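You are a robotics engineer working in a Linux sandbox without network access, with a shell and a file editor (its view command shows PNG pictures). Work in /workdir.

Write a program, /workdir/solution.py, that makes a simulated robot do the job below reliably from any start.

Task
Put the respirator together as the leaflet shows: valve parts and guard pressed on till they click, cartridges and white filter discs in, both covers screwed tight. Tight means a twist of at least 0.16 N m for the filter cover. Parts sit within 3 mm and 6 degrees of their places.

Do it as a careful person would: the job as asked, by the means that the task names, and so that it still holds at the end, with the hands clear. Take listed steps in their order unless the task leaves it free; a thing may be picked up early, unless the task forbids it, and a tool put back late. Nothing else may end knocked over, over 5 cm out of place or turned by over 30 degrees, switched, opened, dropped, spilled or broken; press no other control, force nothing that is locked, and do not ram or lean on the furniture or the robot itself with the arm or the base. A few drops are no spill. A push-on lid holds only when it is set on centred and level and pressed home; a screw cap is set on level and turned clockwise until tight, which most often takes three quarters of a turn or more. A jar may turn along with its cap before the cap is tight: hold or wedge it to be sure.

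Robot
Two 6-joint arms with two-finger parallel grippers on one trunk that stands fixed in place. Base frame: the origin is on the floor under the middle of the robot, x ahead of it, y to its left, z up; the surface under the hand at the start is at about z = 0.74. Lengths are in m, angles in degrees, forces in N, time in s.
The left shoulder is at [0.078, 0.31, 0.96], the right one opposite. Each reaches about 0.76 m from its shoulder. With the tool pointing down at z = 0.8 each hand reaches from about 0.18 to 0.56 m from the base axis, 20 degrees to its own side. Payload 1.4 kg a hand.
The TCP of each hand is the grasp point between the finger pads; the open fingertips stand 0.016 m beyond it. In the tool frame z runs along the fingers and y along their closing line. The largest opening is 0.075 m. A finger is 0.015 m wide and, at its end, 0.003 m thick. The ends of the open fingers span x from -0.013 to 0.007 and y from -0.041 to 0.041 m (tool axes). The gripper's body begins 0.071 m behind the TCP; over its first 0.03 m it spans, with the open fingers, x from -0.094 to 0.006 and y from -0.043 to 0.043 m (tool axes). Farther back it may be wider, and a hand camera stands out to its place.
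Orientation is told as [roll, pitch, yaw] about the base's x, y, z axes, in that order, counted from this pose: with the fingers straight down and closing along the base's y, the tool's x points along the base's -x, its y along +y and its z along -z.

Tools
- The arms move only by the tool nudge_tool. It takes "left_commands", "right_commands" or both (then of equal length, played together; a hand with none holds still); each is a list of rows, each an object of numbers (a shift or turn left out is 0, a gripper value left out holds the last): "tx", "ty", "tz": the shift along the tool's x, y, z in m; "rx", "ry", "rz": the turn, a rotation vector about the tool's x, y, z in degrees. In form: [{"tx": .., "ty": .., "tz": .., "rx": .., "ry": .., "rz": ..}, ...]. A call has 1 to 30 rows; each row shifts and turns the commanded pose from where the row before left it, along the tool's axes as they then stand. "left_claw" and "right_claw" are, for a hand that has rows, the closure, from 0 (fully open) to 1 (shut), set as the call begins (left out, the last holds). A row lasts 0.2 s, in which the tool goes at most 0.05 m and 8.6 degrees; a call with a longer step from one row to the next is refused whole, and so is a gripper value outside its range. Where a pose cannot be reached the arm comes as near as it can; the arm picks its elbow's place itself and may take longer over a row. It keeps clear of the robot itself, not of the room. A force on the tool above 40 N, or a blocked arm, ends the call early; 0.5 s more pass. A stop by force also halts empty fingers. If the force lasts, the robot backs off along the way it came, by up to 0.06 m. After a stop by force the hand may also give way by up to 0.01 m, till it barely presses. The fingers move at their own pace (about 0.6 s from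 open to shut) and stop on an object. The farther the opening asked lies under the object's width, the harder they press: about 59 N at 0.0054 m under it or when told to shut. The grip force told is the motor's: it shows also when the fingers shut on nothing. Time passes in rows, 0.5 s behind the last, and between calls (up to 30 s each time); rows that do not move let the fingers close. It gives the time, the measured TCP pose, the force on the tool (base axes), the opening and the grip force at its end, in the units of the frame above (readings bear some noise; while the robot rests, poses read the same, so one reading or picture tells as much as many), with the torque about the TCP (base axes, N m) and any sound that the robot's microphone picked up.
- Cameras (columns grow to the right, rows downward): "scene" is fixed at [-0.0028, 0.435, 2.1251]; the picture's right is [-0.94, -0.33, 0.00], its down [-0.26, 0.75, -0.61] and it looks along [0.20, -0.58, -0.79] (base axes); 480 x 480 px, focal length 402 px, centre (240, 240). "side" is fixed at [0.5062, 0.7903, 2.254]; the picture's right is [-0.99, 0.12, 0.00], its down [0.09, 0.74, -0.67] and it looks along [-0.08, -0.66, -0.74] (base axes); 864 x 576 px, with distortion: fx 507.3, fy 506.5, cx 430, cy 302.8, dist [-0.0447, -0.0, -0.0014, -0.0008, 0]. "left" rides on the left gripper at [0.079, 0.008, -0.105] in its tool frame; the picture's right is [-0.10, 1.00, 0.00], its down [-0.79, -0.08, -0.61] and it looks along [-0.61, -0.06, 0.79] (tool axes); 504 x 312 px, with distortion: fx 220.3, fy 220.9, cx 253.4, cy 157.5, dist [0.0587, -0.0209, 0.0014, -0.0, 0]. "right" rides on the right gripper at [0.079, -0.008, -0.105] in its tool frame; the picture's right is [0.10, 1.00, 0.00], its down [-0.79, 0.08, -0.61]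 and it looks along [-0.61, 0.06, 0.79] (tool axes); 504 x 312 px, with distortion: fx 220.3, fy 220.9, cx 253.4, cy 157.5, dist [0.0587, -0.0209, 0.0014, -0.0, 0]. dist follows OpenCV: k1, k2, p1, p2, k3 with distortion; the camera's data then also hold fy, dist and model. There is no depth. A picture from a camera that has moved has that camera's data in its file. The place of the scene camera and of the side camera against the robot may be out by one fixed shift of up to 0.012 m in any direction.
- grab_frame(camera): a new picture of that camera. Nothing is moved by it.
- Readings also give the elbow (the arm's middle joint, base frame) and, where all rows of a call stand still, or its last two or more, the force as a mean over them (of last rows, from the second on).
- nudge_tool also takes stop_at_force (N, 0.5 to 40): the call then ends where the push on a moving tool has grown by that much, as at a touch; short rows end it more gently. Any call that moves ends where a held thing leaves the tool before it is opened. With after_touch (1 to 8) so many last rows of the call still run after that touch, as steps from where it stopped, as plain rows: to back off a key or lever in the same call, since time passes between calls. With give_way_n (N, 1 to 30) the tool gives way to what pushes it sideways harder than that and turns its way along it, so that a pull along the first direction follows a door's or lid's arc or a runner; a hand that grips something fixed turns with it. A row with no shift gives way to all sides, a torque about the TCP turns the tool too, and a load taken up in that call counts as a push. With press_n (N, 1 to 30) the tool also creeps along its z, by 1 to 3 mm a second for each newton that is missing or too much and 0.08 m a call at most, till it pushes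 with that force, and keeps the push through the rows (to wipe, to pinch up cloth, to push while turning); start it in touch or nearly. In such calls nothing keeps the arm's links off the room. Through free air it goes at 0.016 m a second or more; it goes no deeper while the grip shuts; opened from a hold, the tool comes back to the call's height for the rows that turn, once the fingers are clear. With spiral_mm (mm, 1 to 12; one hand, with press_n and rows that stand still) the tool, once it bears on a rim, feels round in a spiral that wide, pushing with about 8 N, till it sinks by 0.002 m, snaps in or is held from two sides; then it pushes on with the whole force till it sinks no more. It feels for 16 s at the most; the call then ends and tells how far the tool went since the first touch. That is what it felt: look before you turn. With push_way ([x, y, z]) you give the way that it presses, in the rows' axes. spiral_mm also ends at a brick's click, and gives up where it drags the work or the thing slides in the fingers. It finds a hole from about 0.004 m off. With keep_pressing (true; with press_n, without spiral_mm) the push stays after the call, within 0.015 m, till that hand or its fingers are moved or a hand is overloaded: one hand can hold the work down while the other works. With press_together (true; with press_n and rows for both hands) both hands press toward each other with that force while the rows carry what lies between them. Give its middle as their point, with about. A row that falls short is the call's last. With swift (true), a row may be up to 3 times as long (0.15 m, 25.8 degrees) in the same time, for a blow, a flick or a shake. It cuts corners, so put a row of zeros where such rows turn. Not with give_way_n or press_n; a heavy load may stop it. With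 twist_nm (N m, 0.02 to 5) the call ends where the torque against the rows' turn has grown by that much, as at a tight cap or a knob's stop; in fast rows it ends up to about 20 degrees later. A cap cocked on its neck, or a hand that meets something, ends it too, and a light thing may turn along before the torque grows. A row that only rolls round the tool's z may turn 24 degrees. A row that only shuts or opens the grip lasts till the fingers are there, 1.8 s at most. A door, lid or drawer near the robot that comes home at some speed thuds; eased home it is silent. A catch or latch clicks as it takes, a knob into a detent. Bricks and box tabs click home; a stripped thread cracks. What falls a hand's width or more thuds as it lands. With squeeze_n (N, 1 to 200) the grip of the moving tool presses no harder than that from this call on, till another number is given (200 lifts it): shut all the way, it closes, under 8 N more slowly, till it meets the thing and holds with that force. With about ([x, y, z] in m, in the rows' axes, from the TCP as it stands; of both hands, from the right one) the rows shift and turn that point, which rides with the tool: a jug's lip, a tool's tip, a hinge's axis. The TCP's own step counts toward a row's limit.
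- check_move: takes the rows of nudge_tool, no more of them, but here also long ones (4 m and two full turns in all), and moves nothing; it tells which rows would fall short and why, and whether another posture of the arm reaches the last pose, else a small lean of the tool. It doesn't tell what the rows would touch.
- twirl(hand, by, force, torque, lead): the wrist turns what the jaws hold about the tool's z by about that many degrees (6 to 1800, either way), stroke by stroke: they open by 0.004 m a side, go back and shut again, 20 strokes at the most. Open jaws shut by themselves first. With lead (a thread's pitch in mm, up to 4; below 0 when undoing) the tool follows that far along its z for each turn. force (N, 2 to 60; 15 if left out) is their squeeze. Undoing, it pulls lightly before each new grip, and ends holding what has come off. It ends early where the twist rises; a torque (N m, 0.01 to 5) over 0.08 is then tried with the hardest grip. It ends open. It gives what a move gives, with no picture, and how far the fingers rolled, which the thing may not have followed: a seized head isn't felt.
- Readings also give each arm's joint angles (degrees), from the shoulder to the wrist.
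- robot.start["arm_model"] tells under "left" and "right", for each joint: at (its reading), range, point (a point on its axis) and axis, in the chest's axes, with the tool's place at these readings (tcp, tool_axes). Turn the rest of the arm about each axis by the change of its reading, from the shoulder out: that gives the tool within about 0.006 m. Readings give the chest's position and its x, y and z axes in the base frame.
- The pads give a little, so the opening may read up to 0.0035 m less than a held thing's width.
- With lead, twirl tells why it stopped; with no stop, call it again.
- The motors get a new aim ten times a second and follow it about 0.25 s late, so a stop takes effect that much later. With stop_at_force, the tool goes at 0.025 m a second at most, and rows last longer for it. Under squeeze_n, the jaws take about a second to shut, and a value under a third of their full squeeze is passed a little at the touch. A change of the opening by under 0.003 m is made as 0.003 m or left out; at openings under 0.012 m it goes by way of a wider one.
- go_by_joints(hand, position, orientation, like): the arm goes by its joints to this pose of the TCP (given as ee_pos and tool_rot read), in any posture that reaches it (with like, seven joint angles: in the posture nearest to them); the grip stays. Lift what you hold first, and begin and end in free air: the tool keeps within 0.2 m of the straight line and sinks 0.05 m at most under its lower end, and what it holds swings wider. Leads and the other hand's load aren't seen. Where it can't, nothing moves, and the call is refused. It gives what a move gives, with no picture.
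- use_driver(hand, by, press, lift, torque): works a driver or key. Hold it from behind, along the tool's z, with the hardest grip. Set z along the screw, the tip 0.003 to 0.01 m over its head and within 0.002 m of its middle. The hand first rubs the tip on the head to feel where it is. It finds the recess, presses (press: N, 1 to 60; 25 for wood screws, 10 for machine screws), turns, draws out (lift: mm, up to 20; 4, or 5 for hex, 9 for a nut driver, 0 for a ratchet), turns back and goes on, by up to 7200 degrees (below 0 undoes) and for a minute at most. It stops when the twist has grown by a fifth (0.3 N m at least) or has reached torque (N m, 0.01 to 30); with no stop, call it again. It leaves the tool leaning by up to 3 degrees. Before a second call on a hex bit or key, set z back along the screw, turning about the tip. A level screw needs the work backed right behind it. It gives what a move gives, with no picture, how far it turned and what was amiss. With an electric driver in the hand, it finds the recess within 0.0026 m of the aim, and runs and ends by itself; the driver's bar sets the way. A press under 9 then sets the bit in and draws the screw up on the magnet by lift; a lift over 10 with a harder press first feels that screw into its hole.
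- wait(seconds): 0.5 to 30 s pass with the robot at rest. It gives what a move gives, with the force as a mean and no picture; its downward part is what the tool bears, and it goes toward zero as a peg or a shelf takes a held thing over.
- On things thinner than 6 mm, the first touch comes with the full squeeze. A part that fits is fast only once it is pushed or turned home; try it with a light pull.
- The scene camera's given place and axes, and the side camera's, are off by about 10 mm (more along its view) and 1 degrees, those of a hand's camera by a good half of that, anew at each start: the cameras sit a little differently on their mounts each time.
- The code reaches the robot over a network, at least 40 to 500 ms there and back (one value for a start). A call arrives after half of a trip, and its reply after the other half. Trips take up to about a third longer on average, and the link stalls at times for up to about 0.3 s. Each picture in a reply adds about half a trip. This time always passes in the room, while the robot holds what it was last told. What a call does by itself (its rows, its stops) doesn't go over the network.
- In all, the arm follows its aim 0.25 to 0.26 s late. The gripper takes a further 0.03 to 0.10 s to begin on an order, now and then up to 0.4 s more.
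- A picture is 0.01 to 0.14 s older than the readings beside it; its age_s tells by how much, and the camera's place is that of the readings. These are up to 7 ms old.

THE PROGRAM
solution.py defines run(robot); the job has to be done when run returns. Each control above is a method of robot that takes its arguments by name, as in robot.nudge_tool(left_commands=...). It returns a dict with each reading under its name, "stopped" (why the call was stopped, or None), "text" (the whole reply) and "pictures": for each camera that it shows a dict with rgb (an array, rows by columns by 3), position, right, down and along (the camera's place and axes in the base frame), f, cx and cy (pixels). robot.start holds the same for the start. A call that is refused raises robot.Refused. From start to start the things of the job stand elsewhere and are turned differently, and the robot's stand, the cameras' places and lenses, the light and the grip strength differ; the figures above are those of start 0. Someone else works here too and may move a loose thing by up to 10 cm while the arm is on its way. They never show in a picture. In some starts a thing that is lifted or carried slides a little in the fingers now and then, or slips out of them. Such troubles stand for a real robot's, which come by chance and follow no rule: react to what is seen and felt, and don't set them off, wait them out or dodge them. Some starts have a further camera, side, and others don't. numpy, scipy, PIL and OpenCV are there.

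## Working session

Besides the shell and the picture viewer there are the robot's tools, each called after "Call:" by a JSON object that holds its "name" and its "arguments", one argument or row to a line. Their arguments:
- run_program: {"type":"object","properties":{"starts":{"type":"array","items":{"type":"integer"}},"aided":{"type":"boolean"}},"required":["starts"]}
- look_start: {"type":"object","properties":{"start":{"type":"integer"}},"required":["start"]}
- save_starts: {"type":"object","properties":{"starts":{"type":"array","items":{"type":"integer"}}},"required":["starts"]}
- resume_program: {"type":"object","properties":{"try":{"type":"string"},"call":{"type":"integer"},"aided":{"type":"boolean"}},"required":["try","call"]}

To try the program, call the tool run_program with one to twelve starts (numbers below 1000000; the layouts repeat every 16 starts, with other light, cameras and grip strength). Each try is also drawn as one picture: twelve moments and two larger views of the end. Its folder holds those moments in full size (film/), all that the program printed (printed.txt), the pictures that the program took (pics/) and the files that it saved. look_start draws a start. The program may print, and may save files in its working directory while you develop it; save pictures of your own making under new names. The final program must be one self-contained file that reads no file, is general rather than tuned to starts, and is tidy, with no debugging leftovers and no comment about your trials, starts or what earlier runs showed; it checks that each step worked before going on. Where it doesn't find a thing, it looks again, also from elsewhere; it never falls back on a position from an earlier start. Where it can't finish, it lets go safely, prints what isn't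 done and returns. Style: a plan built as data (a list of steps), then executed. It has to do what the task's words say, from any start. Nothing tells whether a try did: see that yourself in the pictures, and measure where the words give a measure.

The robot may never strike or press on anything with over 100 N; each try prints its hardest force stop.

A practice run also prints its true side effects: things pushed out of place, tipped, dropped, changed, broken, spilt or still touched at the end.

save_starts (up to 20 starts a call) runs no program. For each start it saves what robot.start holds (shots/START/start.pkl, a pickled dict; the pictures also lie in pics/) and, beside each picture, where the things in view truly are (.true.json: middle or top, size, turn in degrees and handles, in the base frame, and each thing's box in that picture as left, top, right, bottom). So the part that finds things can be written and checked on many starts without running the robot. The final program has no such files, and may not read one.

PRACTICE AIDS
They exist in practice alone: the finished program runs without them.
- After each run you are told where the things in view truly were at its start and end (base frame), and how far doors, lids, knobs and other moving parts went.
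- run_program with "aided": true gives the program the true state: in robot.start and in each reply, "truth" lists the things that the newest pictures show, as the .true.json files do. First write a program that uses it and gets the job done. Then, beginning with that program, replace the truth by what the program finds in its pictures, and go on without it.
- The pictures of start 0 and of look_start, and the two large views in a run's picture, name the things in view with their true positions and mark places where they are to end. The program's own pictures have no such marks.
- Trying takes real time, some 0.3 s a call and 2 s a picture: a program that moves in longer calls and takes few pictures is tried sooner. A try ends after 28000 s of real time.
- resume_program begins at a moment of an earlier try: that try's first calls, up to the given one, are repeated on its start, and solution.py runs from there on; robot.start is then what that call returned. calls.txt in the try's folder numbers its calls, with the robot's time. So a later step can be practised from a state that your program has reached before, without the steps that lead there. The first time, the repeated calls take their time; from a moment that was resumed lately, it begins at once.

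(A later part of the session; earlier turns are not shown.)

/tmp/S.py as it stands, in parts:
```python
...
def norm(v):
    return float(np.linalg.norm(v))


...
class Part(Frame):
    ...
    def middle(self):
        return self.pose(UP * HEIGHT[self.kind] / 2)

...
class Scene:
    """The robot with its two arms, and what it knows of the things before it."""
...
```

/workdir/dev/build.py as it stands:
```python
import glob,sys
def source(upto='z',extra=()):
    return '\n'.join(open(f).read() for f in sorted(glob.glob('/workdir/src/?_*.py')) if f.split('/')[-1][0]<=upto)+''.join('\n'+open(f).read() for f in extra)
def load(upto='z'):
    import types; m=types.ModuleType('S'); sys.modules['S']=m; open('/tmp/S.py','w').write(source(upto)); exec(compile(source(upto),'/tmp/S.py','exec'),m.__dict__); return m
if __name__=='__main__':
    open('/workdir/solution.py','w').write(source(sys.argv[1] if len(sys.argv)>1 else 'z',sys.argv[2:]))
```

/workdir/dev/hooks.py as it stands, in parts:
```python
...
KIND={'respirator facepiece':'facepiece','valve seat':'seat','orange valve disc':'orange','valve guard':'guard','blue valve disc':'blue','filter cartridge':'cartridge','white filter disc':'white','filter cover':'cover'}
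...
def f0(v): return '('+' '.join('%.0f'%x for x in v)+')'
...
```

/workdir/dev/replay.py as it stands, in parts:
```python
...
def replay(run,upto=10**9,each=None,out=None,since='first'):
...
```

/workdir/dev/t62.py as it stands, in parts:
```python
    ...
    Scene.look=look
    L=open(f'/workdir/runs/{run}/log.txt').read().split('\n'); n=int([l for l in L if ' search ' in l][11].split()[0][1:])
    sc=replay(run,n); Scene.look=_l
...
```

```bash
cd /workdir/dev && cat > t66.py <<'EOF'
"""t66.py runs: phantoms and unfound parts in the first survey"""
from replay import *
import time
_l=Scene.look; ph=[]; cnt=[0]; first={}
def errs(sc):
    T=sc.robot.start['truth']; e={}
    for p in sc.belief.parts:
        t=min([t for t in T if KIND.get(t['name'])==p.kind],key=lambda t:norm(t['centre']-p.middle),default=None)
        if t: e[p]=p.middle-t['centre']
    if not e: return e
    m=np.median(list(e.values()),0); return {p:norm(v-m)*1000 for p,v in e.items()}
def look(sc,arm,search=False):
    r=_l(sc,arm,search); cnt[0]+=1
    for p,e in errs(sc).items():
        if e>30 and r[p]: ph.append('%d:%s%s'%(cnt[0],p.kind[:2],f0(p.middle[:2]*1000)))
    if all(p.seen>1 and not p.missed for p in sc.parts): first.setdefault('all',cnt[0])
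    return r
Scene.look=look
for run in sys.argv[1:]:
    ph.clear(); cnt[0]=0; first.clear(); t0=time.time()
    ls=[l.split() for l in open(f'/workdir/runs/{run}/log.txt') if l.startswith('>> ')]
    end=int(ls[1][1][1:]); sc=replay(run,min(end,70)); e=errs(sc)
    print(run,'looks',cnt[0],'all at',first.get('all'),'max err %.0f'%max(e.values()),'weak',[p.kind for p in sc.parts if p.seen<2 or p.missed],'phantoms',ph,'%.0fs'%(time.time()-t0),flush=True)
EOF
(OMP_NUM_THREADS=1 python3 t66.py $(ls ../runs | grep 039_) > /tmp/a.txt 2>&1 &  OMP_NUM_THREADS=1 python3 t66.py $(ls ../runs | grep 044_) > /tmp/b.txt 2>&1; wait); cut -c1-220 /tmp/a.txt /tmp/b.txt
```

```text
039_start17 looks 12 all at 9 max err 10 weak [] phantoms [] 11s
039_start20 looks 12 all at None max err 4 weak ['guard'] phantoms [] 12s
039_start24 looks 12 all at None max err 520 weak ['guard'] phantoms ['11:gu(795 -370)'] 12s
039_start25 looks 12 all at None max err 10 weak ['blue'] phantoms [] 11s
039_start26 looks 12 all at 9 max err 12 weak [] phantoms [] 9s
039_start27 looks 12 all at 8 max err 8 weak ['cartridge'] phantoms [] 10s
039_start28 looks 12 all at 9 max err 4 weak [] phantoms [] 11s
039_start29 looks 12 all at None max err 3 weak ['guard'] phantoms [] 13s
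039_start30 looks 12 all at None max err 177 weak ['cartridge'] phantoms ['1:wh(275 85)', '2:wh(277 98)', '8:wh(271 92)', '9:wh(271 93)'] 10s
039_start31 looks 13 all at 12 max err 3 weak [] phantoms [] 11s
044_start33 looks 12 all at 10 max err 8 weak [] phantoms [] 11s
044_start36 looks 12 all at 9 max err 3 weak [] phantoms [] 13s
044_start40 looks 12 all at 12 max err 7 weak [] phantoms [] 12s
044_start41 looks 12 all at 12 max err 12 weak [] phantoms [] 12s
044_start42 looks 28 all at 10 max err 14 weak [] phantoms [] 14s
044_start43 looks 15 all at 8 max err 8 weak [] phantoms [] 12s
044_start44 looks 30 all at 11 max err 5 weak ['cartridge'] phantoms [] 19s
044_start45 looks 12 all at 9 max err 10 weak [] phantoms [] 8s
044_start46 looks 12 all at 8 max err 6 weak [] phantoms [] 10s
044_start47 looks 12 all at 12 max err 3 weak [] phantoms [] 12s
```

```bash
cd /workdir && python3 dev/build.py z dev/hooks.py && python3 -c "import ast;ast.parse(open('solution.py').read())" && grep -lE "thud|slipped out|left the|leaves" runs/*/log.txt | head -20; grep -hE "^!!" runs/039*/log.txt runs/044*/log.txt | sed -E 's/#[0-9]+ //' | cut -c1-90 | sort | uniq -c | sort -rn | head -40; grep -h "^   #" runs/03*/log.txt runs/04*/log.txt | sed -E 's/#[0-9]+ //; s/[-0-9.]+/N/g' | cut -c1-150 | sort | uniq -c | sort -rn | head -20
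```

```text
runs/030_start18/log.txt
runs/043_start27/log.txt
runs/044_start46/log.txt
     14 !! take: the blue valve disc has moved
     14 !! fit: the blue valve disc has moved
      8 !! fit: the filter cover has moved
      7 !! take: the right arm stopped: right hand out of reach, approached as far as the arm can
      7 !! take: the filter cover has moved
      7 !! fit: the right arm stopped: right hand out of reach, approached as far as the arm can
      6 !! ABORTED
      3 !! lower_in: the facepiece has moved
      3 !! fit: the facepiece has moved
      3 !! fit: no way to take the blue valve disc
      2 !! take: the orange valve disc has moved
      2 !! take: the cartridge has moved
      2 !! fit: the orange valve disc has moved
      2 !! fit: the cartridge has moved
      2 !! fit: cannot find the facepiece or the filter cover
      1 !! tighten: the filter cover has moved
      1 !! tighten: the facepiece had to be moved for the hands to get at the cover
      1 !! take: the valve seat has moved
      1 !! take: the right arm stopped: stopped in row 3 (right hand): the held thing left the too
      1 !! stroke: the filter cover has moved
      1 !! put_down: the filter cover has moved
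      1 !! press_home: the blue valve disc did not click
      1 !! lower_in: the blue valve disc does not go into its place
      1 !! fit: the white filter disc does not sit in its place
      1 !! fit: the valve seat has moved
      1 !! fit: the right arm stopped: stopped in row 3 (right hand): the held thing left the tool
      1 !! fit: the filter cover does not sit in its place
      1 !! fit: the blue valve disc does not go into its place
      1 !! fit: the blue valve disc did not click
      1 !! fit: cannot find the facepiece
      1 !! find: cannot find the cartridge
    122    nudge_tool {'heard': 'snap'}
     43    nudge_tool {'stopped': 'stopped in row N (left hand): the torque grew by the amount asked; the commanded pose is now the measured one', 'stopped in
     33    nudge_tool {'stopped': 'stopped in row N (right hand): the torque grew by the amount asked; the commanded pose is now the measured one', 'stopped i
      7    nudge_tool {'right hand out of reach, approached as far as the arm can': "row N (row N: the arm would meet the robot's body; short by N m and N deg
      3    nudge_tool {'heard': 'pop, pop'}
      2    nudge_tool {'heard': 'pop'}
      1    nudge_tool {'stopped': 'stopped in row N (right hand): the held thing left the tool; the commanded pose is now the measured one', 'stopped in row N
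      1    nudge_tool {'heard': 'thud'}
      1    go_by_joints {'heard': 'thud, thud'}
      1    go_by_joints {'heard': 'pop'}
```

```bash
cd /workdir && for r in 043_start27 044_start46 030_start18; do echo == $r; grep -E '^(>>|!!)|heard|REFUSED|END' runs/$r/log.txt | grep -B4 -A8 -E "thud|left the" | cut -c1-170 | head -24; done; grep -iE "side effect|dropped|tipped" runs/043_start27/*.txt runs/044_start46/*.txt | head -5
```

```text
== 043_start27
!! #210 fit: the filter cover has moved
>> #210 recover  t=889 real=1200
>> #212 fit set one cover on t=894 real=1203
>> #219 take right cover lean 8 turn 20 cost 6.5 t=903 real=1212
   #315 go_by_joints {'heard': 'thud, thud'}
!! #352 fit: the filter cover has moved
>> #352 recover  t=1038 real=1409
>> #354 fit set one cover on t=1043 real=1411
>> #431 take right cover lean 8 turn 0 cost 6.1 t=1205 real=1535
!! #433 take: the filter cover has moved
!! #433 fit: the filter cover has moved
>> #433 recover  t=1209 real=1538
>> #433 fit set one cover on t=1209 real=1538
== 044_start46
>> #535 take right cartridge lean 8 turn 10 cost 6.3 t=565 real=744
>> #554 lower_in first cup in hand(2.0 -0.3 31.9)(-8 0 -57) t=585 real=763
>> #600 fit lay a white disc on one cartridge t=623 real=816
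>> #601 take right white lean 10 turn 0 cost 5.5 t=623 real=818
!! #615 take: the right arm stopped: stopped in row 3 (right hand): the held thing left the tool; the commanded pose is now the measured one
!! #615 fit: the right arm stopped: stopped in row 3 (right hand): the held thing left the tool; the commanded pose is now the measured one
>> #615 recover  t=639 real=830
>> #617 fit lay a white disc on one cartridge t=643 real=833
>> #618 take right white lean 10 turn 0 cost 5.5 t=643 real=834
>> #639 lower_in second cup in hand(-0.1 -0.6 13.6)(-9 3 -57) t=664 real=851
>> #663 fit lay a white disc on the other cartridge t=686 real=881
>> #665 take left white lean 10 turn 0 cost 6.5 t=691 real=884
>> #683 lower_in first cup in hand(-0.8 -0.0 13.0)(-9 1 -57) t=710 real=902
>> #724 fit set one cover on t=746 real=945
== 030_start18
>> #1456 tighten  t=1602 real=2509
>> #1624 fit set the other cover on t=1884 real=2996
>> #1626 take left cover lean 16 turn 0 cost 8.0 t=1889 real=2999
>> #1661 lower_in first cup in hand(4.8 -0.1 27.8)(-15 1 -55) t=1936 real=3034
   #2060 nudge_tool {'heard': 'thud'}
!! #2102 lower_in: the filter cover does not go into its place
!! #2102 fit: the filter cover does not go into its place
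>> #2102 recover  t=2699 real=4311
>> #2103 fit set the other cover on t=2701 real=4313
>> #2104 put_down (357 82 775) t=2701 real=4314
>> #2121 fit set the other cover on t=2734 real=4368
>> #2122 take left cover lean 16 turn -10 cost 8.2 t=2734 real=4369
!! #2153 take: the filter cover has moved
runs/043_start27/log.txt:  SNAP dropped (365 -89 787) -72.0 0 c0(0.6 0.2 75.5)t0 w0(0.6 0.2)y18 w1(-0.1 0.1)y311
runs/043_start27/log.txt:  SNAP dropped (365 -89 787) -72.0 0 c0(0.6 0.2 75.5)t0 w0(0.6 0.2)y18 w1(-0.1 0.1)y311
runs/043_start27/log.txt:  SNAP dropped (368 -91 787) -72.0 0 c0(-0.6 -0.5 75.5)t0 w0(-0.3 0.5)y18 w1(1.1 0.7)y310
runs/043_start27/log.txt:  SNAP dropped (368 -90 787) -72.0 0 c0(-1.9 2.1 76.5)t4 w0(0.6 0.2)y17 w1(1.4 1.7)y310
runs/043_start27/log.txt:  SNAP dropped (368 -90 787) -72.0 0 c0(2.3 -7.7 77.5)t23 w0(1.6 -6.4)y23 w1(0.2 1.0)y310
```

Call:
{"name": "run_program", "arguments": {
  "starts": [56,57,58,59,60,61,62,63,50,53],
  "aided": true
}}

```text
start 56: the program ran to its end; ended at 1657 s after 1468 calls; force stops 0; side effects: none; picture: runs/047_start56/film.png
truly, at the start (base frame, m): respirator facepiece middle [0.443, -0.118, 0.787], turned -178.0 degrees; filter cartridge middle [0.52, 0.127, 0.761], turned -48.0 degrees; white filter disc middle [0.37, 0.165, 0.758], turned -90.0 degrees; filter cartridge middle [0.277, -0.37, 0.761], turned 174.0 degrees; white filter disc middle [0.37, -0.365, 0.758], turned -90.0 degrees; valve seat middle [0.325, -0.025, 0.761], turned -90.0 degrees; orange valve disc middle [0.32, -0.1, 0.754], turned -90.0 degrees; valve guard middle [0.325, -0.175, 0.765], turned -90.0 degrees; blue valve disc middle [0.299, -0.243, 0.754], turned 105.0 degrees; filter cover middle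 [0.534, 0.25, 0.762], turned 47.0 degrees; blue valve disc middle [0.577, -0.078, 0.752], turned 105.0 degrees; filter cover middle [0.566, -0.422, 0.762], turned 96.0 degrees; respirator board middle [0.42, -0.1, 0.748], turned -90.0 degrees; respirator leaflet middle [0.713, -0.103, 0.873], turned -88.0 degrees
truly, at the end (base frame, m): respirator facepiece middle [0.433, -0.016, 0.787], turned 73.0 degrees; filter cartridge middle [0.437, 0.033, 0.827], turned -94.0 degrees; white filter disc middle [0.436, 0.031, 0.843], turned -143.0 degrees; filter cartridge middle [0.408, -0.059, 0.827], turned -163.0 degrees; white filter disc middle [0.407, -0.059, 0.843], turned -74.0 degrees; valve seat middle [0.482, -0.031, 0.811], turned 145.0 degrees; orange valve disc middle [0.482, -0.031, 0.821], turned 133.0 degrees; valve guard middle [0.482, -0.031, 0.815], turned 167.0 degrees; blue valve disc middle [0.409, -0.059, 0.808], turned 45.0 degrees; filter cover middle [0.437, 0.033, 0.834], turned -13.0 degrees; blue valve disc middle [0.437, 0.033, 0.808], turned 150.0 degrees; filter cover middle [0.409, -0.059, 0.834], turned 102.0 degrees; respirator board middle [0.42, -0.1, 0.748], turned -90.0 degrees
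The respirator is put together.

start 57: the program ran to its end; ended at 1684 s after 1391 calls; force stops 0; side effects: none; picture: runs/047_start57/film.png
truly, at the start (base frame, m): respirator facepiece middle [0.431, -0.092, 0.787], turned -89.0 degrees; filter cartridge middle [0.504, 0.068, 0.761], turned 151.0 degrees; white filter disc middle [0.328, 0.171, 0.758], turned -89.0 degrees; filter cartridge middle [0.244, -0.281, 0.761], turned 140.0 degrees; white filter disc middle [0.338, -0.359, 0.758], turned -89.0 degrees; valve seat middle [0.299, -0.048, 0.759], turned 4.0 degrees; orange valve disc middle [0.283, -0.095, 0.754], turned -89.0 degrees; valve guard middle [0.289, -0.169, 0.765], turned -89.0 degrees; blue valve disc middle [0.391, 0.027, 0.754], turned 73.0 degrees; filter cover middle [0.316, 0.31, 0.757], turned -143.0 degrees; blue valve disc middle [0.195, -0.2, 0.746], turned 128.0 degrees; filter cover middle [0.293, -0.473, 0.757], turned 118.0 degrees; respirator board middle [0.383, -0.093, 0.748], turned -89.0 degrees; respirator leaflet middle [0.657, -0.117, 0.873], turned -89.0 degrees
truly, at the end (base frame, m): respirator facepiece middle [0.387, -0.079, 0.787], turned -122.0 degrees; white filter disc middle [0.421, -0.045, 0.843], turned -154.0 degrees; filter cartridge middle [0.37, -0.125, 0.827], turned 148.0 degrees; white filter disc middle [0.371, -0.123, 0.843], turned -95.0 degrees; valve seat middle [0.343, -0.052, 0.811], turned -43.0 degrees; orange valve disc middle [0.343, -0.052, 0.821], turned -146.0 degrees; valve guard middle [0.343, -0.052, 0.815], turned -140.0 degrees; blue valve disc middle [0.421, -0.044, 0.808], turned 78.0 degrees; filter cover middle [0.421, -0.044, 0.834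], turned 122.0 degrees; filter cover middle [0.369, -0.125, 0.834], turned 134.0 degrees; respirator board middle [0.383, -0.093, 0.748], turned -89.0 degrees
put one cartridge in: the right arm stopped: right hand out of reach, approached as far as the arm can
The respirator is put together.

start 58: the program ran to its end; ended at 1806 s after 1651 calls; force stops 0; side effects: none; picture: runs/047_start58/film.png
truly, at the start (base frame, m): respirator facepiece middle [0.539, -0.024, 0.787], turned 73.0 degrees; filter cartridge middle [0.635, 0.17, 0.761], turned 109.0 degrees; white filter disc middle [0.444, 0.217, 0.758], turned -88.0 degrees; filter cartridge middle [0.39, -0.19, 0.761], turned 178.0 degrees; white filter disc middle [0.464, -0.313, 0.758], turned -88.0 degrees; valve seat middle [0.406, 0.025, 0.761], turned -88.0 degrees; orange valve disc middle [0.404, -0.05, 0.754], turned -88.0 degrees; valve guard middle [0.412, -0.125, 0.765], turned -88.0 degrees; blue valve disc middle [0.357, 0.106, 0.754], turned -141.0 degrees; filter cover middle [0.578, 0.296, 0.763], turned 49.0 degrees; blue valve disc middle [0.663, -0.335, 0.754], turned 144.0 degrees; filter cover middle [0.551, -0.223, 0.765], turned -108.0 degrees; respirator board middle [0.504, -0.046, 0.748], turned -88.0 degrees
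truly, at the end (base frame, m): respirator facepiece middle [0.42, -0.067, 0.787], turned 83.0 degrees; filter cartridge middle [0.414, -0.017, 0.827], turned 61.0 degrees; white filter disc middle [0.416, -0.019, 0.843], turned -138.0 degrees; filter cartridge middle [0.404, -0.113, 0.827], turned 131.0 degrees; white filter disc middle [0.402, -0.111, 0.843], turned -77.0 degrees; valve seat middle [0.471, -0.072, 0.811], turned -11.0 degrees; orange valve disc middle [0.471, -0.072, 0.821], turned -1.0 degrees; valve guard middle [0.471, -0.072, 0.815], turned 6.0 degrees; blue valve disc middle [0.404, -0.113, 0.808], turned 172.0 degrees; filter cover middle [0.415, -0.018, 0.834], turned -9.0 degrees; blue valve disc middle [0.415, -0.018, 0.808], turned 169.0 degrees; filter cover middle [0.404, -0.113, 0.834], turned -108.0 degrees
put the other cartridge in: the left arm stopped: stopped in row 6 (left hand): the held thing left the tool; the commanded pose is now the measured one
put the other cartridge in: the cartridge has slipped out
put the other cartridge in: the left arm stopped: stopped in row 8 (left hand): the held thing left the tool; the commanded pose is now the measured one
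The respirator is put together.

start 59: the program ran to its end; ended at 1519 s after 1399 calls; force stops 0; side effects: none; picture: runs/047_start59/film.png
truly, at the start (base frame, m): respirator facepiece middle [0.456, -0.101, 0.787], turned -94.0 degrees; filter cartridge middle [0.557, 0.041, 0.761], turned 20.0 degrees; white filter disc middle [0.377, 0.171, 0.758], turned -94.0 degrees; filter cartridge middle [0.44, -0.279, 0.761], turned -80.0 degrees; white filter disc middle [0.338, -0.357, 0.758], turned -94.0 degrees; valve seat middle [0.318, -0.015, 0.761], turned -94.0 degrees; orange valve disc middle [0.325, -0.09, 0.754], turned -115.0 degrees; valve guard middle [0.309, -0.145, 0.765], turned -174.0 degrees; blue valve disc middle [0.403, 0.033, 0.754], turned 115.0 degrees; filter cover middle [0.488, 0.237, 0.763], turned 120.0 degrees; blue valve disc middle [0.335, -0.293, 0.754], turned -118.0 degrees; filter cover middle [0.457, -0.371, 0.765], turned -94.0 degrees; respirator board middle [0.407, -0.097, 0.748], turned -94.0 degrees
truly, at the end (base frame, m): respirator facepiece middle [0.365, -0.101, 0.787], turned -117.0 degrees; filter cartridge middle [0.396, -0.062, 0.827], turned -45.0 degrees; white filter disc middle [0.397, -0.064, 0.843], turned -165.0 degrees; filter cartridge middle [0.352, -0.149, 0.827], turned -101.0 degrees; white filter disc middle [0.35, -0.149, 0.843], turned -101.0 degrees; valve seat middle [0.319, -0.078, 0.811], turned -134.0 degrees; orange valve disc middle [0.319, -0.078, 0.821], turned -139.0 degrees; valve guard middle [0.319, -0.078, 0.815], turned 162.0 degrees; blue valve disc middle [0.396, -0.063, 0.808], turned 74.0 degrees; filter cover middle [0.396, -0.063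, 0.834], turned 36.0 degrees; blue valve disc middle [0.353, -0.149, 0.808], turned -138.0 degrees; filter cover middle [0.353, -0.149, 0.834], turned -103.0 degrees; respirator board middle [0.407, -0.097, 0.748], turned -94.0 degrees
The respirator is put together.

start 60: the program ran to its end; ended at 2147 s after 1739 calls; force stops 0; side effects: none; picture: runs/047_start60/film.png
truly, at the start (base frame, m): respirator facepiece middle [0.594, -0.036, 0.787], turned -58.0 degrees; filter cartridge middle [0.506, 0.128, 0.761], turned 102.0 degrees; white filter disc middle [0.47, 0.215, 0.758], turned -90.0 degrees; filter cartridge middle [0.551, -0.198, 0.761], turned 31.0 degrees; white filter disc middle [0.47, -0.315, 0.758], turned -90.0 degrees; valve seat middle [0.419, -0.022, 0.759], turned 3.0 degrees; orange valve disc middle [0.463, -0.057, 0.754], turned 180.0 degrees; valve guard middle [0.408, -0.133, 0.765], turned -137.0 degrees; blue valve disc middle [0.406, 0.154, 0.754], turned -155.0 degrees; filter cover middle [0.559, 0.248, 0.765], turned 19.0 degrees; blue valve disc middle [0.463, -0.239, 0.754], turned -26.0 degrees; filter cover middle [0.665, -0.337, 0.765], turned -87.0 degrees; respirator board middle [0.52, -0.05, 0.748], turned -90.0 degrees
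truly, at the end (base frame, m): respirator facepiece middle [0.426, -0.064, 0.787], turned 79.0 degrees; filter cartridge middle [0.406, -0.109, 0.827], turned -127.0 degrees; white filter disc middle [0.407, -0.111, 0.843], turned 36.0 degrees; filter cartridge middle [0.424, -0.016, 0.827], turned -167.0 degrees; white filter disc middle [0.423, -0.017, 0.843], turned 88.0 degrees; orange valve disc middle [0.477, -0.074, 0.821], turned -39.0 degrees; valve guard middle [0.477, -0.074, 0.815], turned 1.0 degrees; blue valve disc middle [0.407, -0.11, 0.808], turned -21.0 degrees; filter cover middle [0.407, -0.11, 0.834], turned 135.0 degrees; blue valve disc middle [0.425, -0.015, 0.808], turned 144.0 degrees; filter cover middle [0.425, -0.015, 0.834], turned 86.0 degrees
screw the other cover tight: the fork has lost the cover
screw the other cover tight: the fork has lost the cover
screw the other cover tight: the filter cover has moved
screw the other cover tight: the facepiece had to be moved for the hands to get at the cover
The respirator is put together.

start 61: the program ran to its end; ended at 2087 s after 1868 calls; force stops 0; side effects: none; picture: runs/047_start61/film.png
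truly, at the start (base frame, m): respirator facepiece middle [0.518, 0.018, 0.787], turned 106.0 degrees; filter cartridge middle [0.55, 0.179, 0.761], turned -93.0 degrees; white filter disc middle [0.393, 0.28, 0.758], turned -89.0 degrees; filter cartridge middle [0.572, -0.142, 0.761], turned 89.0 degrees; white filter disc middle [0.398, -0.25, 0.758], turned -89.0 degrees; valve seat middle [0.384, 0.089, 0.759], turned -54.0 degrees; orange valve disc middle [0.391, -0.007, 0.754], turned 51.0 degrees; valve guard middle [0.356, -0.083, 0.765], turned 152.0 degrees; blue valve disc middle [0.431, 0.154, 0.754], turned -161.0 degrees; filter cover middle [0.418, 0.409, 0.757], turned -167.0 degrees; blue valve disc middle [0.307, -0.176, 0.754], turned 26.0 degrees; filter cover middle [0.582, -0.256, 0.765], turned 31.0 degrees; respirator board middle [0.445, 0.015, 0.748], turned -89.0 degrees
truly, at the end (base frame, m): respirator facepiece middle [0.382, -0.067, 0.787], turned 73.0 degrees; filter cartridge middle [0.385, -0.018, 0.827], turned -147.0 degrees; white filter disc middle [0.386, -0.018, 0.843], turned -126.0 degrees; filter cartridge middle [0.358, -0.11, 0.827], turned 82.0 degrees; white filter disc middle [0.359, -0.111, 0.843], turned -89.0 degrees; valve seat middle [0.431, -0.082, 0.811], turned -106.0 degrees; orange valve disc middle [0.431, -0.082, 0.821], turned 11.0 degrees; valve guard middle [0.431, -0.082, 0.815], turned 143.0 degrees; blue valve disc middle [0.386, -0.018, 0.808], turned 153.0 degrees; filter cover middle [0.386, -0.018, 0.834], turned 110.0 degrees; blue valve disc middle [0.358, -0.11, 0.808], turned -5.0 degrees; filter cover middle [0.358, -0.11, 0.834], turned 37.0 degrees
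press a blue disc onto the pin in one cup: the blue valve disc does not go into its place
lay a white disc on the other cartridge: the fingers do not get round the white filter disc
The respirator is put together.

start 62: the program ran to its end; ended at 1764 s after 1636 calls; force stops 0; side effects: none; picture: runs/047_start62/film.png
truly, at the start (base frame, m): respirator facepiece middle [0.481, -0.027, 0.787], turned -171.0 degrees; filter cartridge middle [0.266, 0.094, 0.758], turned 89.0 degrees; white filter disc middle [0.389, 0.224, 0.758], turned -93.0 degrees; filter cartridge middle [0.507, -0.193, 0.761], turned -98.0 degrees; white filter disc middle [0.362, -0.306, 0.758], turned -93.0 degrees; valve seat middle [0.334, 0.036, 0.761], turned -93.0 degrees; orange valve disc middle [0.326, -0.038, 0.754], turned -93.0 degrees; valve guard middle [0.311, -0.126, 0.765], turned 162.0 degrees; blue valve disc middle [0.377, -0.221, 0.754], turned 71.0 degrees; filter cover middle [0.48, 0.217, 0.765], turned -58.0 degrees; blue valve disc middle [0.549, -0.282, 0.754], turned 82.0 degrees; filter cover middle [0.301, -0.21, 0.765], turned -111.0 degrees; respirator board middle [0.426, -0.044, 0.748], turned -93.0 degrees; respirator leaflet middle [0.712, -0.12, 0.873], turned -91.0 degrees
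truly, at the end (base frame, m): respirator facepiece middle [0.364, -0.061, 0.787], turned 95.0 degrees; filter cartridge middle [0.349, -0.015, 0.827], turned 46.0 degrees; white filter disc middle [0.349, -0.016, 0.843], turned -143.0 degrees; filter cartridge middle [0.358, -0.11, 0.827], turned -94.0 degrees; white filter disc middle [0.358, -0.11, 0.843], turned -74.0 degrees; valve seat middle [0.416, -0.056, 0.811], turned -177.0 degrees; orange valve disc middle [0.416, -0.056, 0.821], turned -180.0 degrees; valve guard middle [0.416, -0.056, 0.815], turned 93.0 degrees; blue valve disc middle [0.35, -0.014, 0.808], turned 89.0 degrees; filter cover middle [0.35, -0.014, 0.834], turned -108.0 degrees; blue valve disc middle [0.359, -0.11, 0.808], turned 90.0 degrees; filter cover middle [0.359, -0.11, 0.834], turned -77.0 degrees
press the orange disc onto the seat's pin: the orange valve disc has moved
The respirator is put together.

start 63: the program ran to its end; ended at 1893 s after 1589 calls; force stops 0; side effects: none; picture: runs/047_start63/film.png
truly, at the start (base frame, m): respirator facepiece middle [0.575, -0.112, 0.787], turned -95.0 degrees; filter cartridge middle [0.462, 0.075, 0.761], turned -74.0 degrees; white filter disc middle [0.476, 0.171, 0.758], turned -91.0 degrees; filter cartridge middle [0.465, -0.246, 0.761], turned 80.0 degrees; white filter disc middle [0.468, -0.359, 0.758], turned -91.0 degrees; valve seat middle [0.405, -0.093, 0.759], turned 110.0 degrees; orange valve disc middle [0.469, -0.108, 0.754], turned 172.0 degrees; valve guard middle [0.452, -0.172, 0.765], turned 159.0 degrees; blue valve disc middle [0.667, 0.198, 0.754], turned -139.0 degrees; filter cover middle [0.564, 0.255, 0.762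], turned -164.0 degrees; blue valve disc middle [0.464, -0.432, 0.751], turned -72.0 degrees; filter cover middle [0.62, -0.352, 0.765], turned -34.0 degrees
truly, at the end (base frame, m): respirator facepiece middle [0.439, 0.061, 0.787], turned 88.0 degrees; filter cartridge middle [0.427, 0.014, 0.827], turned 78.0 degrees; white filter disc middle [0.431, 0.11, 0.843], turned -140.0 degrees; filter cartridge middle [0.43, 0.109, 0.827], turned -135.0 degrees; white filter disc middle [0.426, 0.014, 0.843], turned -61.0 degrees; valve seat middle [0.49, 0.059, 0.811], turned -95.0 degrees; orange valve disc middle [0.49, 0.059, 0.821], turned -49.0 degrees; valve guard middle [0.49, 0.059, 0.815], turned -13.0 degrees; blue valve disc middle [0.426, 0.014, 0.808], turned -7.0 degrees; filter cover middle [0.43, 0.11, 0.834], turned 158.0 degrees; blue valve disc middle [0.43, 0.11, 0.808], turned 126.0 degrees; filter cover middle [0.426, 0.014, 0.834], turned -8.0 degrees
lay a white disc on one cartridge: the white filter disc does not sit in its place
The respirator is put together.

start 50: the program ran to its end; ended at 1995 s after 1802 calls; force stops 0; side effects: none; picture: runs/047_start50/film.png
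truly, at the start (base frame, m): respirator facepiece middle [0.519, -0.15, 0.787], turned -90.0 degrees; filter cartridge middle [0.3, 0.007, 0.758], turned 91.0 degrees; white filter disc middle [0.42, 0.115, 0.758], turned -90.0 degrees; filter cartridge middle [0.469, -0.299, 0.761], turned -60.0 degrees; white filter disc middle [0.42, -0.415, 0.758], turned -90.0 degrees; valve seat middle [0.412, -0.051, 0.759], turned -65.0 degrees; orange valve disc middle [0.382, -0.128, 0.754], turned -32.0 degrees; valve guard middle [0.397, -0.208, 0.765], turned 14.0 degrees; blue valve disc middle [0.308, -0.132, 0.75], turned 64.0 degrees; filter cover middle [0.573, 0.13, 0.765], turned 98.0 degrees; blue valve disc middle [0.62, -0.38, 0.754], turned -85.0 degrees; filter cover middle [0.334, -0.298, 0.765], turned 157.0 degrees; respirator board middle [0.47, -0.15, 0.748], turned -90.0 degrees
truly, at the end (base frame, m): respirator facepiece middle [0.436, -0.015, 0.787], turned 86.0 degrees; filter cartridge middle [0.429, 0.034, 0.827], turned 80.0 degrees; white filter disc middle [0.429, 0.033, 0.843], turned 153.0 degrees; filter cartridge middle [0.422, -0.062, 0.827], turned -46.0 degrees; white filter disc middle [0.42, -0.061, 0.843], turned -64.0 degrees; valve seat middle [0.488, -0.018, 0.811], turned 96.0 degrees; orange valve disc middle [0.488, -0.018, 0.821], turned 137.0 degrees; valve guard middle [0.488, -0.018, 0.815], turned -164.0 degrees; blue valve disc middle [0.429, 0.034, 0.808], turned 75.0 degrees; filter cover middle [0.429, 0.034, 0.834], turned 86.0 degrees; blue valve disc middle [0.423, -0.062, 0.808], turned -62.0 degrees; filter cover middle [0.423, -0.062, 0.834], turned 173.0 degrees; respirator board middle [0.47, -0.15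, 0.748], turned -90.0 degrees
press a blue disc onto the pin in one cup: the right arm stopped: stopped in row 16 (right hand): the held thing left the tool; the commanded pose is now the measured one
lay a white disc on one cartridge: the white filter disc does not sit in its place
lay a white disc on the other cartridge: the white filter disc does not sit in its place
lay a white disc on the other cartridge: the white filter disc does not sit in its place
set the other cover on: the filter cover has moved
The respirator is put together.

start 53: the program ran to its end; ended at 2677 s after 2271 calls; force stops 0; side effects: none; picture: runs/047_start53/film.png
truly, at the start (base frame, m): respirator facepiece middle [0.469, -0.1, 0.787], turned -90.0 degrees; filter cartridge middle [0.512, 0.045, 0.761], turned -99.0 degrees; white filter disc middle [0.37, 0.165, 0.758], turned -90.0 degrees; filter cartridge middle [0.404, -0.454, 0.757], turned -39.0 degrees; white filter disc middle [0.37, -0.365, 0.758], turned -90.0 degrees; valve seat middle [0.352, -0.013, 0.76], turned -100.0 degrees; orange valve disc middle [0.338, -0.093, 0.754], turned -126.0 degrees; valve guard middle [0.305, -0.168, 0.765], turned -12.0 degrees; blue valve disc middle [0.291, 0.141, 0.754], turned 29.0 degrees; filter cover middle [0.484, 0.217, 0.765], turned -124.0 degrees; blue valve disc middle [0.577, -0.139, 0.752], turned 113.0 degrees; filter cover middle [0.538, -0.343, 0.765], turned -90.0 degrees; respirator board middle [0.42, -0.1, 0.748], turned -90.0 degrees
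truly, at the end (base frame, m): respirator facepiece middle [0.399, 0.04, 0.787], turned -89.0 degrees; filter cartridge middle [0.408, 0.089, 0.827], turned -101.0 degrees; white filter disc middle [0.37, 0.165, 0.758], turned -90.0 degrees; filter cartridge middle [0.404, -0.455, 0.757], turned -39.0 degrees; white filter disc middle [0.37, -0.365, 0.758], turned -90.0 degrees; valve seat middle [0.347, 0.038, 0.811], turned -114.0 degrees; orange valve disc middle [0.347, 0.038, 0.821], turned -90.0 degrees; valve guard middle [0.347, 0.038, 0.815], turned -20.0 degrees; blue valve disc middle [0.408, 0.088, 0.808], turned 49.0 degrees; filter cover middle [0.484, 0.217, 0.765], turned -124.0 degrees; blue valve disc middle [0.41, -0.008, 0.808], turned 148.0 degrees; filter cover middle [0.538, -0.343, 0.765], turned -90.0 degrees; respirator board middle [0.42, -0.1, 0.748], turned -90.0 degrees; respirator leaflet middle [0.713, -0.096, 0.873], turned -91.0 degrees
find the facepiece and the parts: cannot find the cartridge
press the orange disc onto the seat's pin: the orange valve disc has moved
press a blue disc onto the pin in the other cup: the blue valve disc does not go into its place
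press a blue disc onto the pin in the other cup: the blue valve disc does not go into its place
press a blue disc onto the pin in the other cup: the blue valve disc does not go into its place
put one cartridge in: cannot find the cartridge
put the other cartridge in: cannot find the cartridge
ABORTED
```

```bash
cd /workdir && python3 dev/wh3.py $(ls runs | grep 047_) ; for r in $(ls runs | grep 047_); do echo "$r $(grep -E '^END' runs/$r/log.txt) $(grep -cE 'heard.*(pop|thud|crack)' runs/$r/log.txt)"; done; grep -hE "heard.*(pop|thud|crack)" runs/047*/log.txt
```

```text
047_start50 1.2 0.8 0.8 0.8 1.2 1.0 | 1.7 1.8 1.8 2.5 2.2 2.3
047_start53 
047_start56 0.2 0.2 2.9 2.7 2.8 | 1.3 0.9 3.7 3.5 2.7
047_start57 0.2 0.8 1.8 2.7 2.7 | 0.1 0.1 0.1 0.1 1.0
047_start58 0.9 1.2 0.3 1.3 0.7 | 2.0 3.2 2.3 2.8 3.2
047_start59 2.2 2.0 1.7 1.3 2.6 | 1.1 0.7 0.3 0.3 0.7
047_start60 1.7 1.7 1.7 0.4 1.3 3.8 4.0 2.2 2.0 2.3 | 0.2 0.2 0.2 1.1 0.6 1.2 0.8 1.0 1.2 1.0
047_start61 0.4 0.4 1.2 0.3 0.5 | 1.8 2.0 0.8 1.3 1.1
047_start62 1.6 1.2 1.2 1.6 1.9 | 0.8 1.2 0.7 0.6 0.2
047_start63 0.5 0.8 1.1 0.4 0.6 | 0.5 0.5 1.2 0.7 0.8
047_start50 END real=2573 calls=1802 0
047_start53 END real=3022 calls=2271 0
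047_start56 END real=2144 calls=1468 0
047_start57 END real=2110 calls=1391 0
047_start58 END real=2308 calls=1651 1
047_start59 END real=2066 calls=1399 0
047_start60 END real=2943 calls=1736 0
047_start61 END real=2795 calls=1868 0
047_start62 END real=2451 calls=1636 0
047_start63 END real=2457 calls=1589 0
   #802 nudge_tool {'stopped': 'stopped in row 8 (left hand): the held thing left the tool; the commanded pose is now the measured one', 'heard': 'thud', 'stopped in row 8 (left hand)': 'the held thing left the tool; the commanded pose is now the measured one'}
```

```bash
cd /workdir/dev && OMP_NUM_THREADS=1 python3 t65.py 047_start53 130 cartridge 2>&1 | cut -c1-200 | grep -E "\-454" | head -40
```

```text
12 (512 45 761) d367 score 1.08 off 5 True 0.93 | (404 -454 757) d616 score 0.75 off 8 False 0.42 else 0.93
25 (404 -454 757) d416 score 0.75 off 4 False 0.65 else 0.68
28 (404 -454 757) d518 score 0.98 off 10 False 0.48 else 0.90
40 (404 -454 757) d349 score 0.90 off 5 False 0.83 else 0.79
46 (404 -454 757) d410 score 0.90 off 4 False 0.60 else 0.66
52 (512 45 761) d492 score 0.60 off 7 False 0.64 | (404 -454 757) d521 score 0.98 off 8 False 0.41 else 0.77
63 (404 -454 757) d347 score 0.92 off 4 False 0.79 else 0.79
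94 (404 -454 757) d296 score 1.18 off 6 True 0.97 else 0.74
103 (404 -454 757) d448 score 0.97 off 7 False 0.46 else 0.85
```

```bash
cd /workdir && cat dev/wh4.py | head -40; python3 dev/wh4.py 047_start56 047_start57 047_start58 047_start59 047_start60 047_start50 2>&1 | cut -c1-220 | head -70
```

```text
"""wh4.py runs : moments at which a white disc shifted on its cartridge"""
import pickle,sys,re,numpy as np
for d in sys.argv[1:]:
    L=pickle.load(open(f'/workdir/runs/{d}/log.pkl','rb')); n=0; last={}; ev=[]; print('==',d); lf=None
    who={int(m[1]):m[2] for m in re.finditer(r'^#(\d+) (\S+)',open(f'/workdir/runs/{d}/log.txt').read(),re.M)}
    for name,kw,r in L[1:]:
        n+='refused' not in r
        if name!='grab_frame':
            rows=[v for k,v in kw.items() if k.endswith('commands')]; c=[v for k,v in kw.items() if k.endswith('claw')]
            ev.append('j' if name=='go_by_joints' else 'c' if name=='check_move' else (' open ' if c[0]<.9 else ' shut%d '%kw.get('squeeze_n',0)) if c else ' N%d '%len(rows[0])); continue
        T=r.get('truth') or []; f=[t for t in T if 'facep' in t['name']]
        if not f: continue
        f=f[0]; a=np.radians(f['yaw']); R=np.array([[np.cos(a),np.sin(a)],[-np.sin(a),np.cos(a)]]); s=''; fc=np.array(f['centre'])*1000
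        for t in T:
            if 'white filter' in t['name'] and abs(t['centre'][2]-f['centre'][2]-0.056)<0.003 and f['tilt']<2:
                p=R@(np.array(t['centre'][:2])-f['centre'][:2])*1000; k=int(p[0]<0); p=p-[48*(1-2*k),10.3]; y=(t['yaw']-f['yaw'])%360
                if k not in last: last[k]=(p,y)
                if np.linalg.norm(p-last[k][0])>1.5: s+=' w%d (%.1f %.1f)->(%.1f %.1f) turn %d'%(k,*last[k][0],*p,(y-last[k][1]+180)%360-180); last[k]=(p,y)
        cov=[round((t['centre'][2]-f['centre'][2])*1000+39-16.5,1) for t in T if 'cover' in t['name'] and np.linalg.norm(np.array(t['centre'][:2])-f['centre'][:2])<.06]
        if s: print(n,who.get(n),''.join(ev)[-30:],'|',s,'face moved',np.round(fc-lf[0]).astype(int),'tilt',lf[1],f['tilt'],'covers',cov)
        ev=[]; lf=(fc,f['tilt'])
== 047_start56
Traceback (most recent call last):
  File "/workdir/dev/wh4.py", line 10, in <module>
    ev.append('j' if name=='go_by_joints' else 'c' if name=='check_move' else (' open ' if c[0]<.9 else ' shut%d '%kw.get('squeeze_n',0)) if c else ' N%d '%len(rows[0])); continue
                                                                                                                                                                ~~~~^^^
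IndexError: list index out of range
```

```bash
cd /workdir && grep -E "search" runs/047_start53/log.txt | cut -c1-120 | sed -n '10,45p'; grep -E '^(>>|!!)' runs/047_start53/log.txt | cut -c1-130 | head -60
```

```text
#34 search r fa5/0 co10/0 co6/0 ca9/0 ca0/0 wh5/0 wh3/0 bl4/0 bl0/0 or6/0 gu2/0 se6/0
#37 search r fa6/0 co10/0 co7/0 ca9/0 ca0/0 wh5/0 wh3/0 bl4/0 bl1/0 or6/0 gu2/0 se6/0
#40 search r fa7/0 co10/0 co8/0 ca9/0 ca0/0 wh5/0 wh4/0 bl4/0 bl2/0 or6/0 gu2/0 se6/0
#43 search r fa8/0 co10/0 co9/0 ca9/0 ca0/0 wh5/0 wh4/0 bl4/0 bl3/0 or6/0 gu2/0 se6/0
#46 search r fa8/0 co11/0 co10/0 ca10/0 ca0/0 wh5/0 wh5/0 bl4/0 bl3/0 or7/0 gu3/0 se7/0
#49 search r fa9/0 co12/0 co11/0 ca11/0 ca0/0 wh5/0 wh5/0 bl4/0 bl4/0 or7/0 gu3/0 se7/0
#52 search r fa10/0 co13/0 co12/0 ca12/0 ca0/0 wh6/0 wh6/0 bl5/0 bl4/0 or8/0 gu4/0 se8/0
#56 search l fa11/0 co14/0 co13/0 ca13/0 ca0/0 wh6/0 wh6/0 bl5/0 bl5/0 or8/0 gu4/0 se8/0
#59 search l fa11/0 co14/0 co14/0 ca14/0 ca0/0 wh7/0 wh6/0 bl6/0 bl5/0 or9/0 gu5/0 se9/0
#63 search r fa12/0 co14/0 co15/0 ca14/0 ca0/0 wh7/0 wh7/0 bl6/0 bl6/0 or9/0 gu5/0 se9/0
#66 search r fa13/0 co15/0 co16/0 ca15/0 ca0/0 wh8/0 wh7/0 bl7/0 bl7/0 or10/0 gu5/0 se10/0
#70 search l fa14/0 co16/0 co17/0 ca16/0 ca0/0 wh9/0 wh8/0 bl7/0 bl8/0 or11/0 gu6/0 se11/0
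#73 search l fa14/0 co17/0 co17/0 ca17/0 ca0/0 wh10/0 wh8/0 bl7/0 bl8/0 or11/0 gu6/0 se11/0
#76 search l fa14/0 co18/0 co17/0 ca18/0 ca0/0 wh10/0 wh8/0 bl7/0 bl8/0 or11/0 gu6/0 se11/0
#79 search l fa15/0 co19/0 co17/0 ca18/0 ca0/0 wh11/0 wh8/0 bl8/0 bl8/0 or12/0 gu6/0 se12/0
#83 search r fa16/0 co19/0 co18/0 ca19/0 ca0/0 wh11/0 wh9/0 bl8/0 bl8/0 or13/0 gu7/0 se13/0
#87 search l fa17/0 co20/0 co19/0 ca20/0 ca0/0 wh12/0 wh9/0 bl9/0 bl8/0 or14/0 gu8/0 se14/0
#91 search r fa18/0 co20/0 co20/0 ca21/0 ca0/0 wh12/0 wh9/0 bl9/0 bl9/0 or14/0 gu8/0 se14/0
#94 search r fa19/0 co20/0 co21/0 ca21/0 ca1/0 wh12/0 wh10/0 bl9/0 bl10/0 or14/0 gu8/0 se14/0
#97 search r fa20/0 co21/0 co22/0 ca22/0 ca1/0 wh13/0 wh10/0 bl10/0 bl11/0 or15/0 gu8/0 se15/0
#100 search r fa20/0 co21/0 co23/0 ca22/0 ca1/0 wh13/0 wh10/0 bl10/0 bl12/0 or15/0 gu8/0 se15/0
#103 search r fa21/0 co22/0 co23/0 ca22/0 ca1/1 wh14/0 wh11/0 bl11/0 bl12/0 or16/0 gu9/0 se16/0
#107 search l fa22/0 co23/0 co23/0 ca23/0 ca1/1 wh14/0 wh11/0 bl11/0 bl13/0 or16/0 gu9/0 se16/0
#110 search l fa23/0 co24/0 co24/0 ca24/0 ca1/1 wh15/0 wh11/0 bl11/0 bl13/0 or17/0 gu10/0 se17/0
#113 search l fa23/0 co25/0 co24/0 ca25/0 ca1/1 wh16/0 wh11/0 bl11/0 bl13/0 or17/0 gu10/0 se17/0
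#116 search l fa24/0 co25/0 co24/0 ca26/0 ca1/1 wh17/0 wh11/0 bl12/0 bl13/0 or17/0 gu10/0 se17/0
#119 search l fa24/0 co26/0 co24/0 ca26/0 ca1/1 wh17/0 wh11/0 bl12/0 bl13/0 or17/0 gu10/0 se17/0
#122 search l fa25/0 co27/0 co25/0 ca27/0 ca1/1 wh17/0 wh11/0 bl12/0 bl14/0 or17/0 gu10/0 se17/0
#126 search r fa26/0 co27/0 co26/0 ca27/0 ca1/1 wh17/0 wh11/0 bl12/0 bl15/0 or17/0 gu10/0 se17/0
#130 search l fa27/0 co28/0 co26/0 ca28/0 ca1/1 wh18/0 wh11/0 bl12/0 bl15/0 or17/0 gu10/0 se17/0
#134 search r fa27/0 co29/0 co26/0 ca28/0 ca0/2 wh19/0 wh12/0 bl12/0 bl15/0 or18/0 gu11/0 se18/0
#137 search r fa27/0 co29/0 co27/0 ca29/0 ca0/2 wh20/0 wh13/0 bl13/0 bl15/0 or19/0 gu12/0 se19/0
#141 search l fa27/0 co30/0 co27/0 ca30/0 ca0/2 wh20/0 wh13/0 bl13/0 bl15/0 or19/0 gu12/0 se19/0
#145 search r fa28/0 co31/0 co28/0 ca31/0 ca0/2 wh21/0 wh13/0 bl13/0 bl16/0 or19/0 gu12/0 se19/0
#149 search l fa29/0 co32/0 co29/0 ca32/0 ca0/2 wh22/0 wh14/0 bl13/0 bl16/0 or20/0 gu13/0 se20/0
#153 search r fa30/0 co33/0 co30/0 ca33/0 ca0/2 wh23/0 wh14/0 bl14/0 bl17/0 or21/0 gu13/0 se21/0
>> #0 find  t=0 real=0
!! #164 find: cannot find the cartridge
>> #164 recover  t=345 real=263
>> #164 fit press the valve seat into the small port t=345 real=263
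>> #165 take right seat lean 12 turn 0 cost 6.0 t=345 real=264
>> #194 lower_in port in hand(3.4 -0.1 21.7)(-13 0 -56) t=376 real=292
>> #220 press_home  t=399 real=325
>> #231 fit press the orange disc onto the seat's pin t=414 real=349
>> #232 take right orange lean 12 turn -10 cost 6.2 t=414 real=350
!! #238 take: the orange valve disc has moved
!! #238 fit: the orange valve disc has moved
>> #238 recover  t=421 real=357
>> #240 fit press the orange disc onto the seat's pin t=425 real=359
>> #253 take right orange lean 12 turn -29 cost 6.5 t=446 real=374
>> #284 lower_in port in hand(2.9 -0.2 18.3)(-14 -1 -56) t=477 real=402
>> #322 press_home  t=509 real=450
>> #337 fit press the guard on t=531 real=492
>> #338 take right guard lean 12 turn 10 cost 6.2 t=531 real=493
>> #371 lower_in port in hand(3.7 0.3 32.2)(-12 -1 -56) t=563 real=520
>> #416 press_home  t=600 real=579
>> #429 fit press a blue disc onto the pin in one cup t=618 real=614
>> #434 take right facepiece lean 10 turn 27 cost 0.5 t=623 real=619
>> #473 put_down (396 82 823) t=660 real=651
>> #494 take left blue lean 18 turn -20 cost 6.4 t=688 real=689
>> #523 lower_in second cup in hand(6.4 0.2 14.3)(-21 -1 -53) t=719 real=715
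>> #567 press_home  t=755 real=778
>> #580 fit press a blue disc onto the pin in the other cup t=773 real=810
>> #582 take right blue lean 38 turn -10 cost 22.7 t=779 real=813
>> #618 put_down (394 -182 766) t=814 real=843
>> #637 fit press a blue disc onto the pin in the other cup t=840 real=875
>> #649 take right blue lean 18 turn 0 cost 6.7 t=866 real=891
>> #677 lower_in first cup in hand(1.7 0.1 19.6)(-18 -0 -54) t=895 real=914
!! #940 lower_in: the blue valve disc does not go into its place
!! #940 fit: the blue valve disc does not go into its place
>> #940 recover  t=1088 real=1203
>> #941 fit press a blue disc onto the pin in the other cup t=1091 real=1206
>> #942 put_down (370 -119 762) t=1091 real=1206
>> #962 take right blue lean 18 turn 0 cost 6.7 t=1112 real=1236
>> #989 lower_in first cup in hand(1.0 0.4 20.4)(-17 -1 -55) t=1139 real=1266
!! #1309 lower_in: the blue valve disc does not go into its place
!! #1309 fit: the blue valve disc does not go into its place
>> #1309 recover  t=1375 real=1656
>> #1310 fit press a blue disc onto the pin in the other cup t=1377 real=1659
>> #1317 put_down (419 -289 762) t=1388 real=1675
>> #1338 take right blue lean 18 turn 0 cost 6.7 t=1411 real=1708
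>> #1366 lower_in first cup in hand(4.0 -0.4 18.3)(-24 -1 -52) t=1439 real=1733
!! #1680 lower_in: the blue valve disc does not go into its place
!! #1680 fit: the blue valve disc does not go into its place
>> #1680 recover  t=1671 real=2084
>> #1681 fit press a blue disc onto the pin in the other cup t=1673 real=2087
>> #1693 put_down (419 -289 763) t=1699 real=2120
>> #1713 take right blue lean 18 turn 0 cost 6.7 t=1722 real=2155
>> #1742 lower_in first cup in hand(3.9 -0.3 18.3)(-21 -0 -53) t=1751 real=2181
>> #1833 press_home  t=1823 real=2286
>> #1847 fit put one cartridge in t=1842 real=2318
!! #1973 fit: cannot find the cartridge
>> #1973 recover  t=2120 real=2545
>> #1973 fit put one cartridge in t=2120 real=2545
>> #2071 take left cartridge lean 8 turn 0 cost 6.0 t=2323 real=2714
>> #2102 lower_in second cup in hand(3.2 0.1 32.8)(-8 -0 -57) t=2355 real=2744
```

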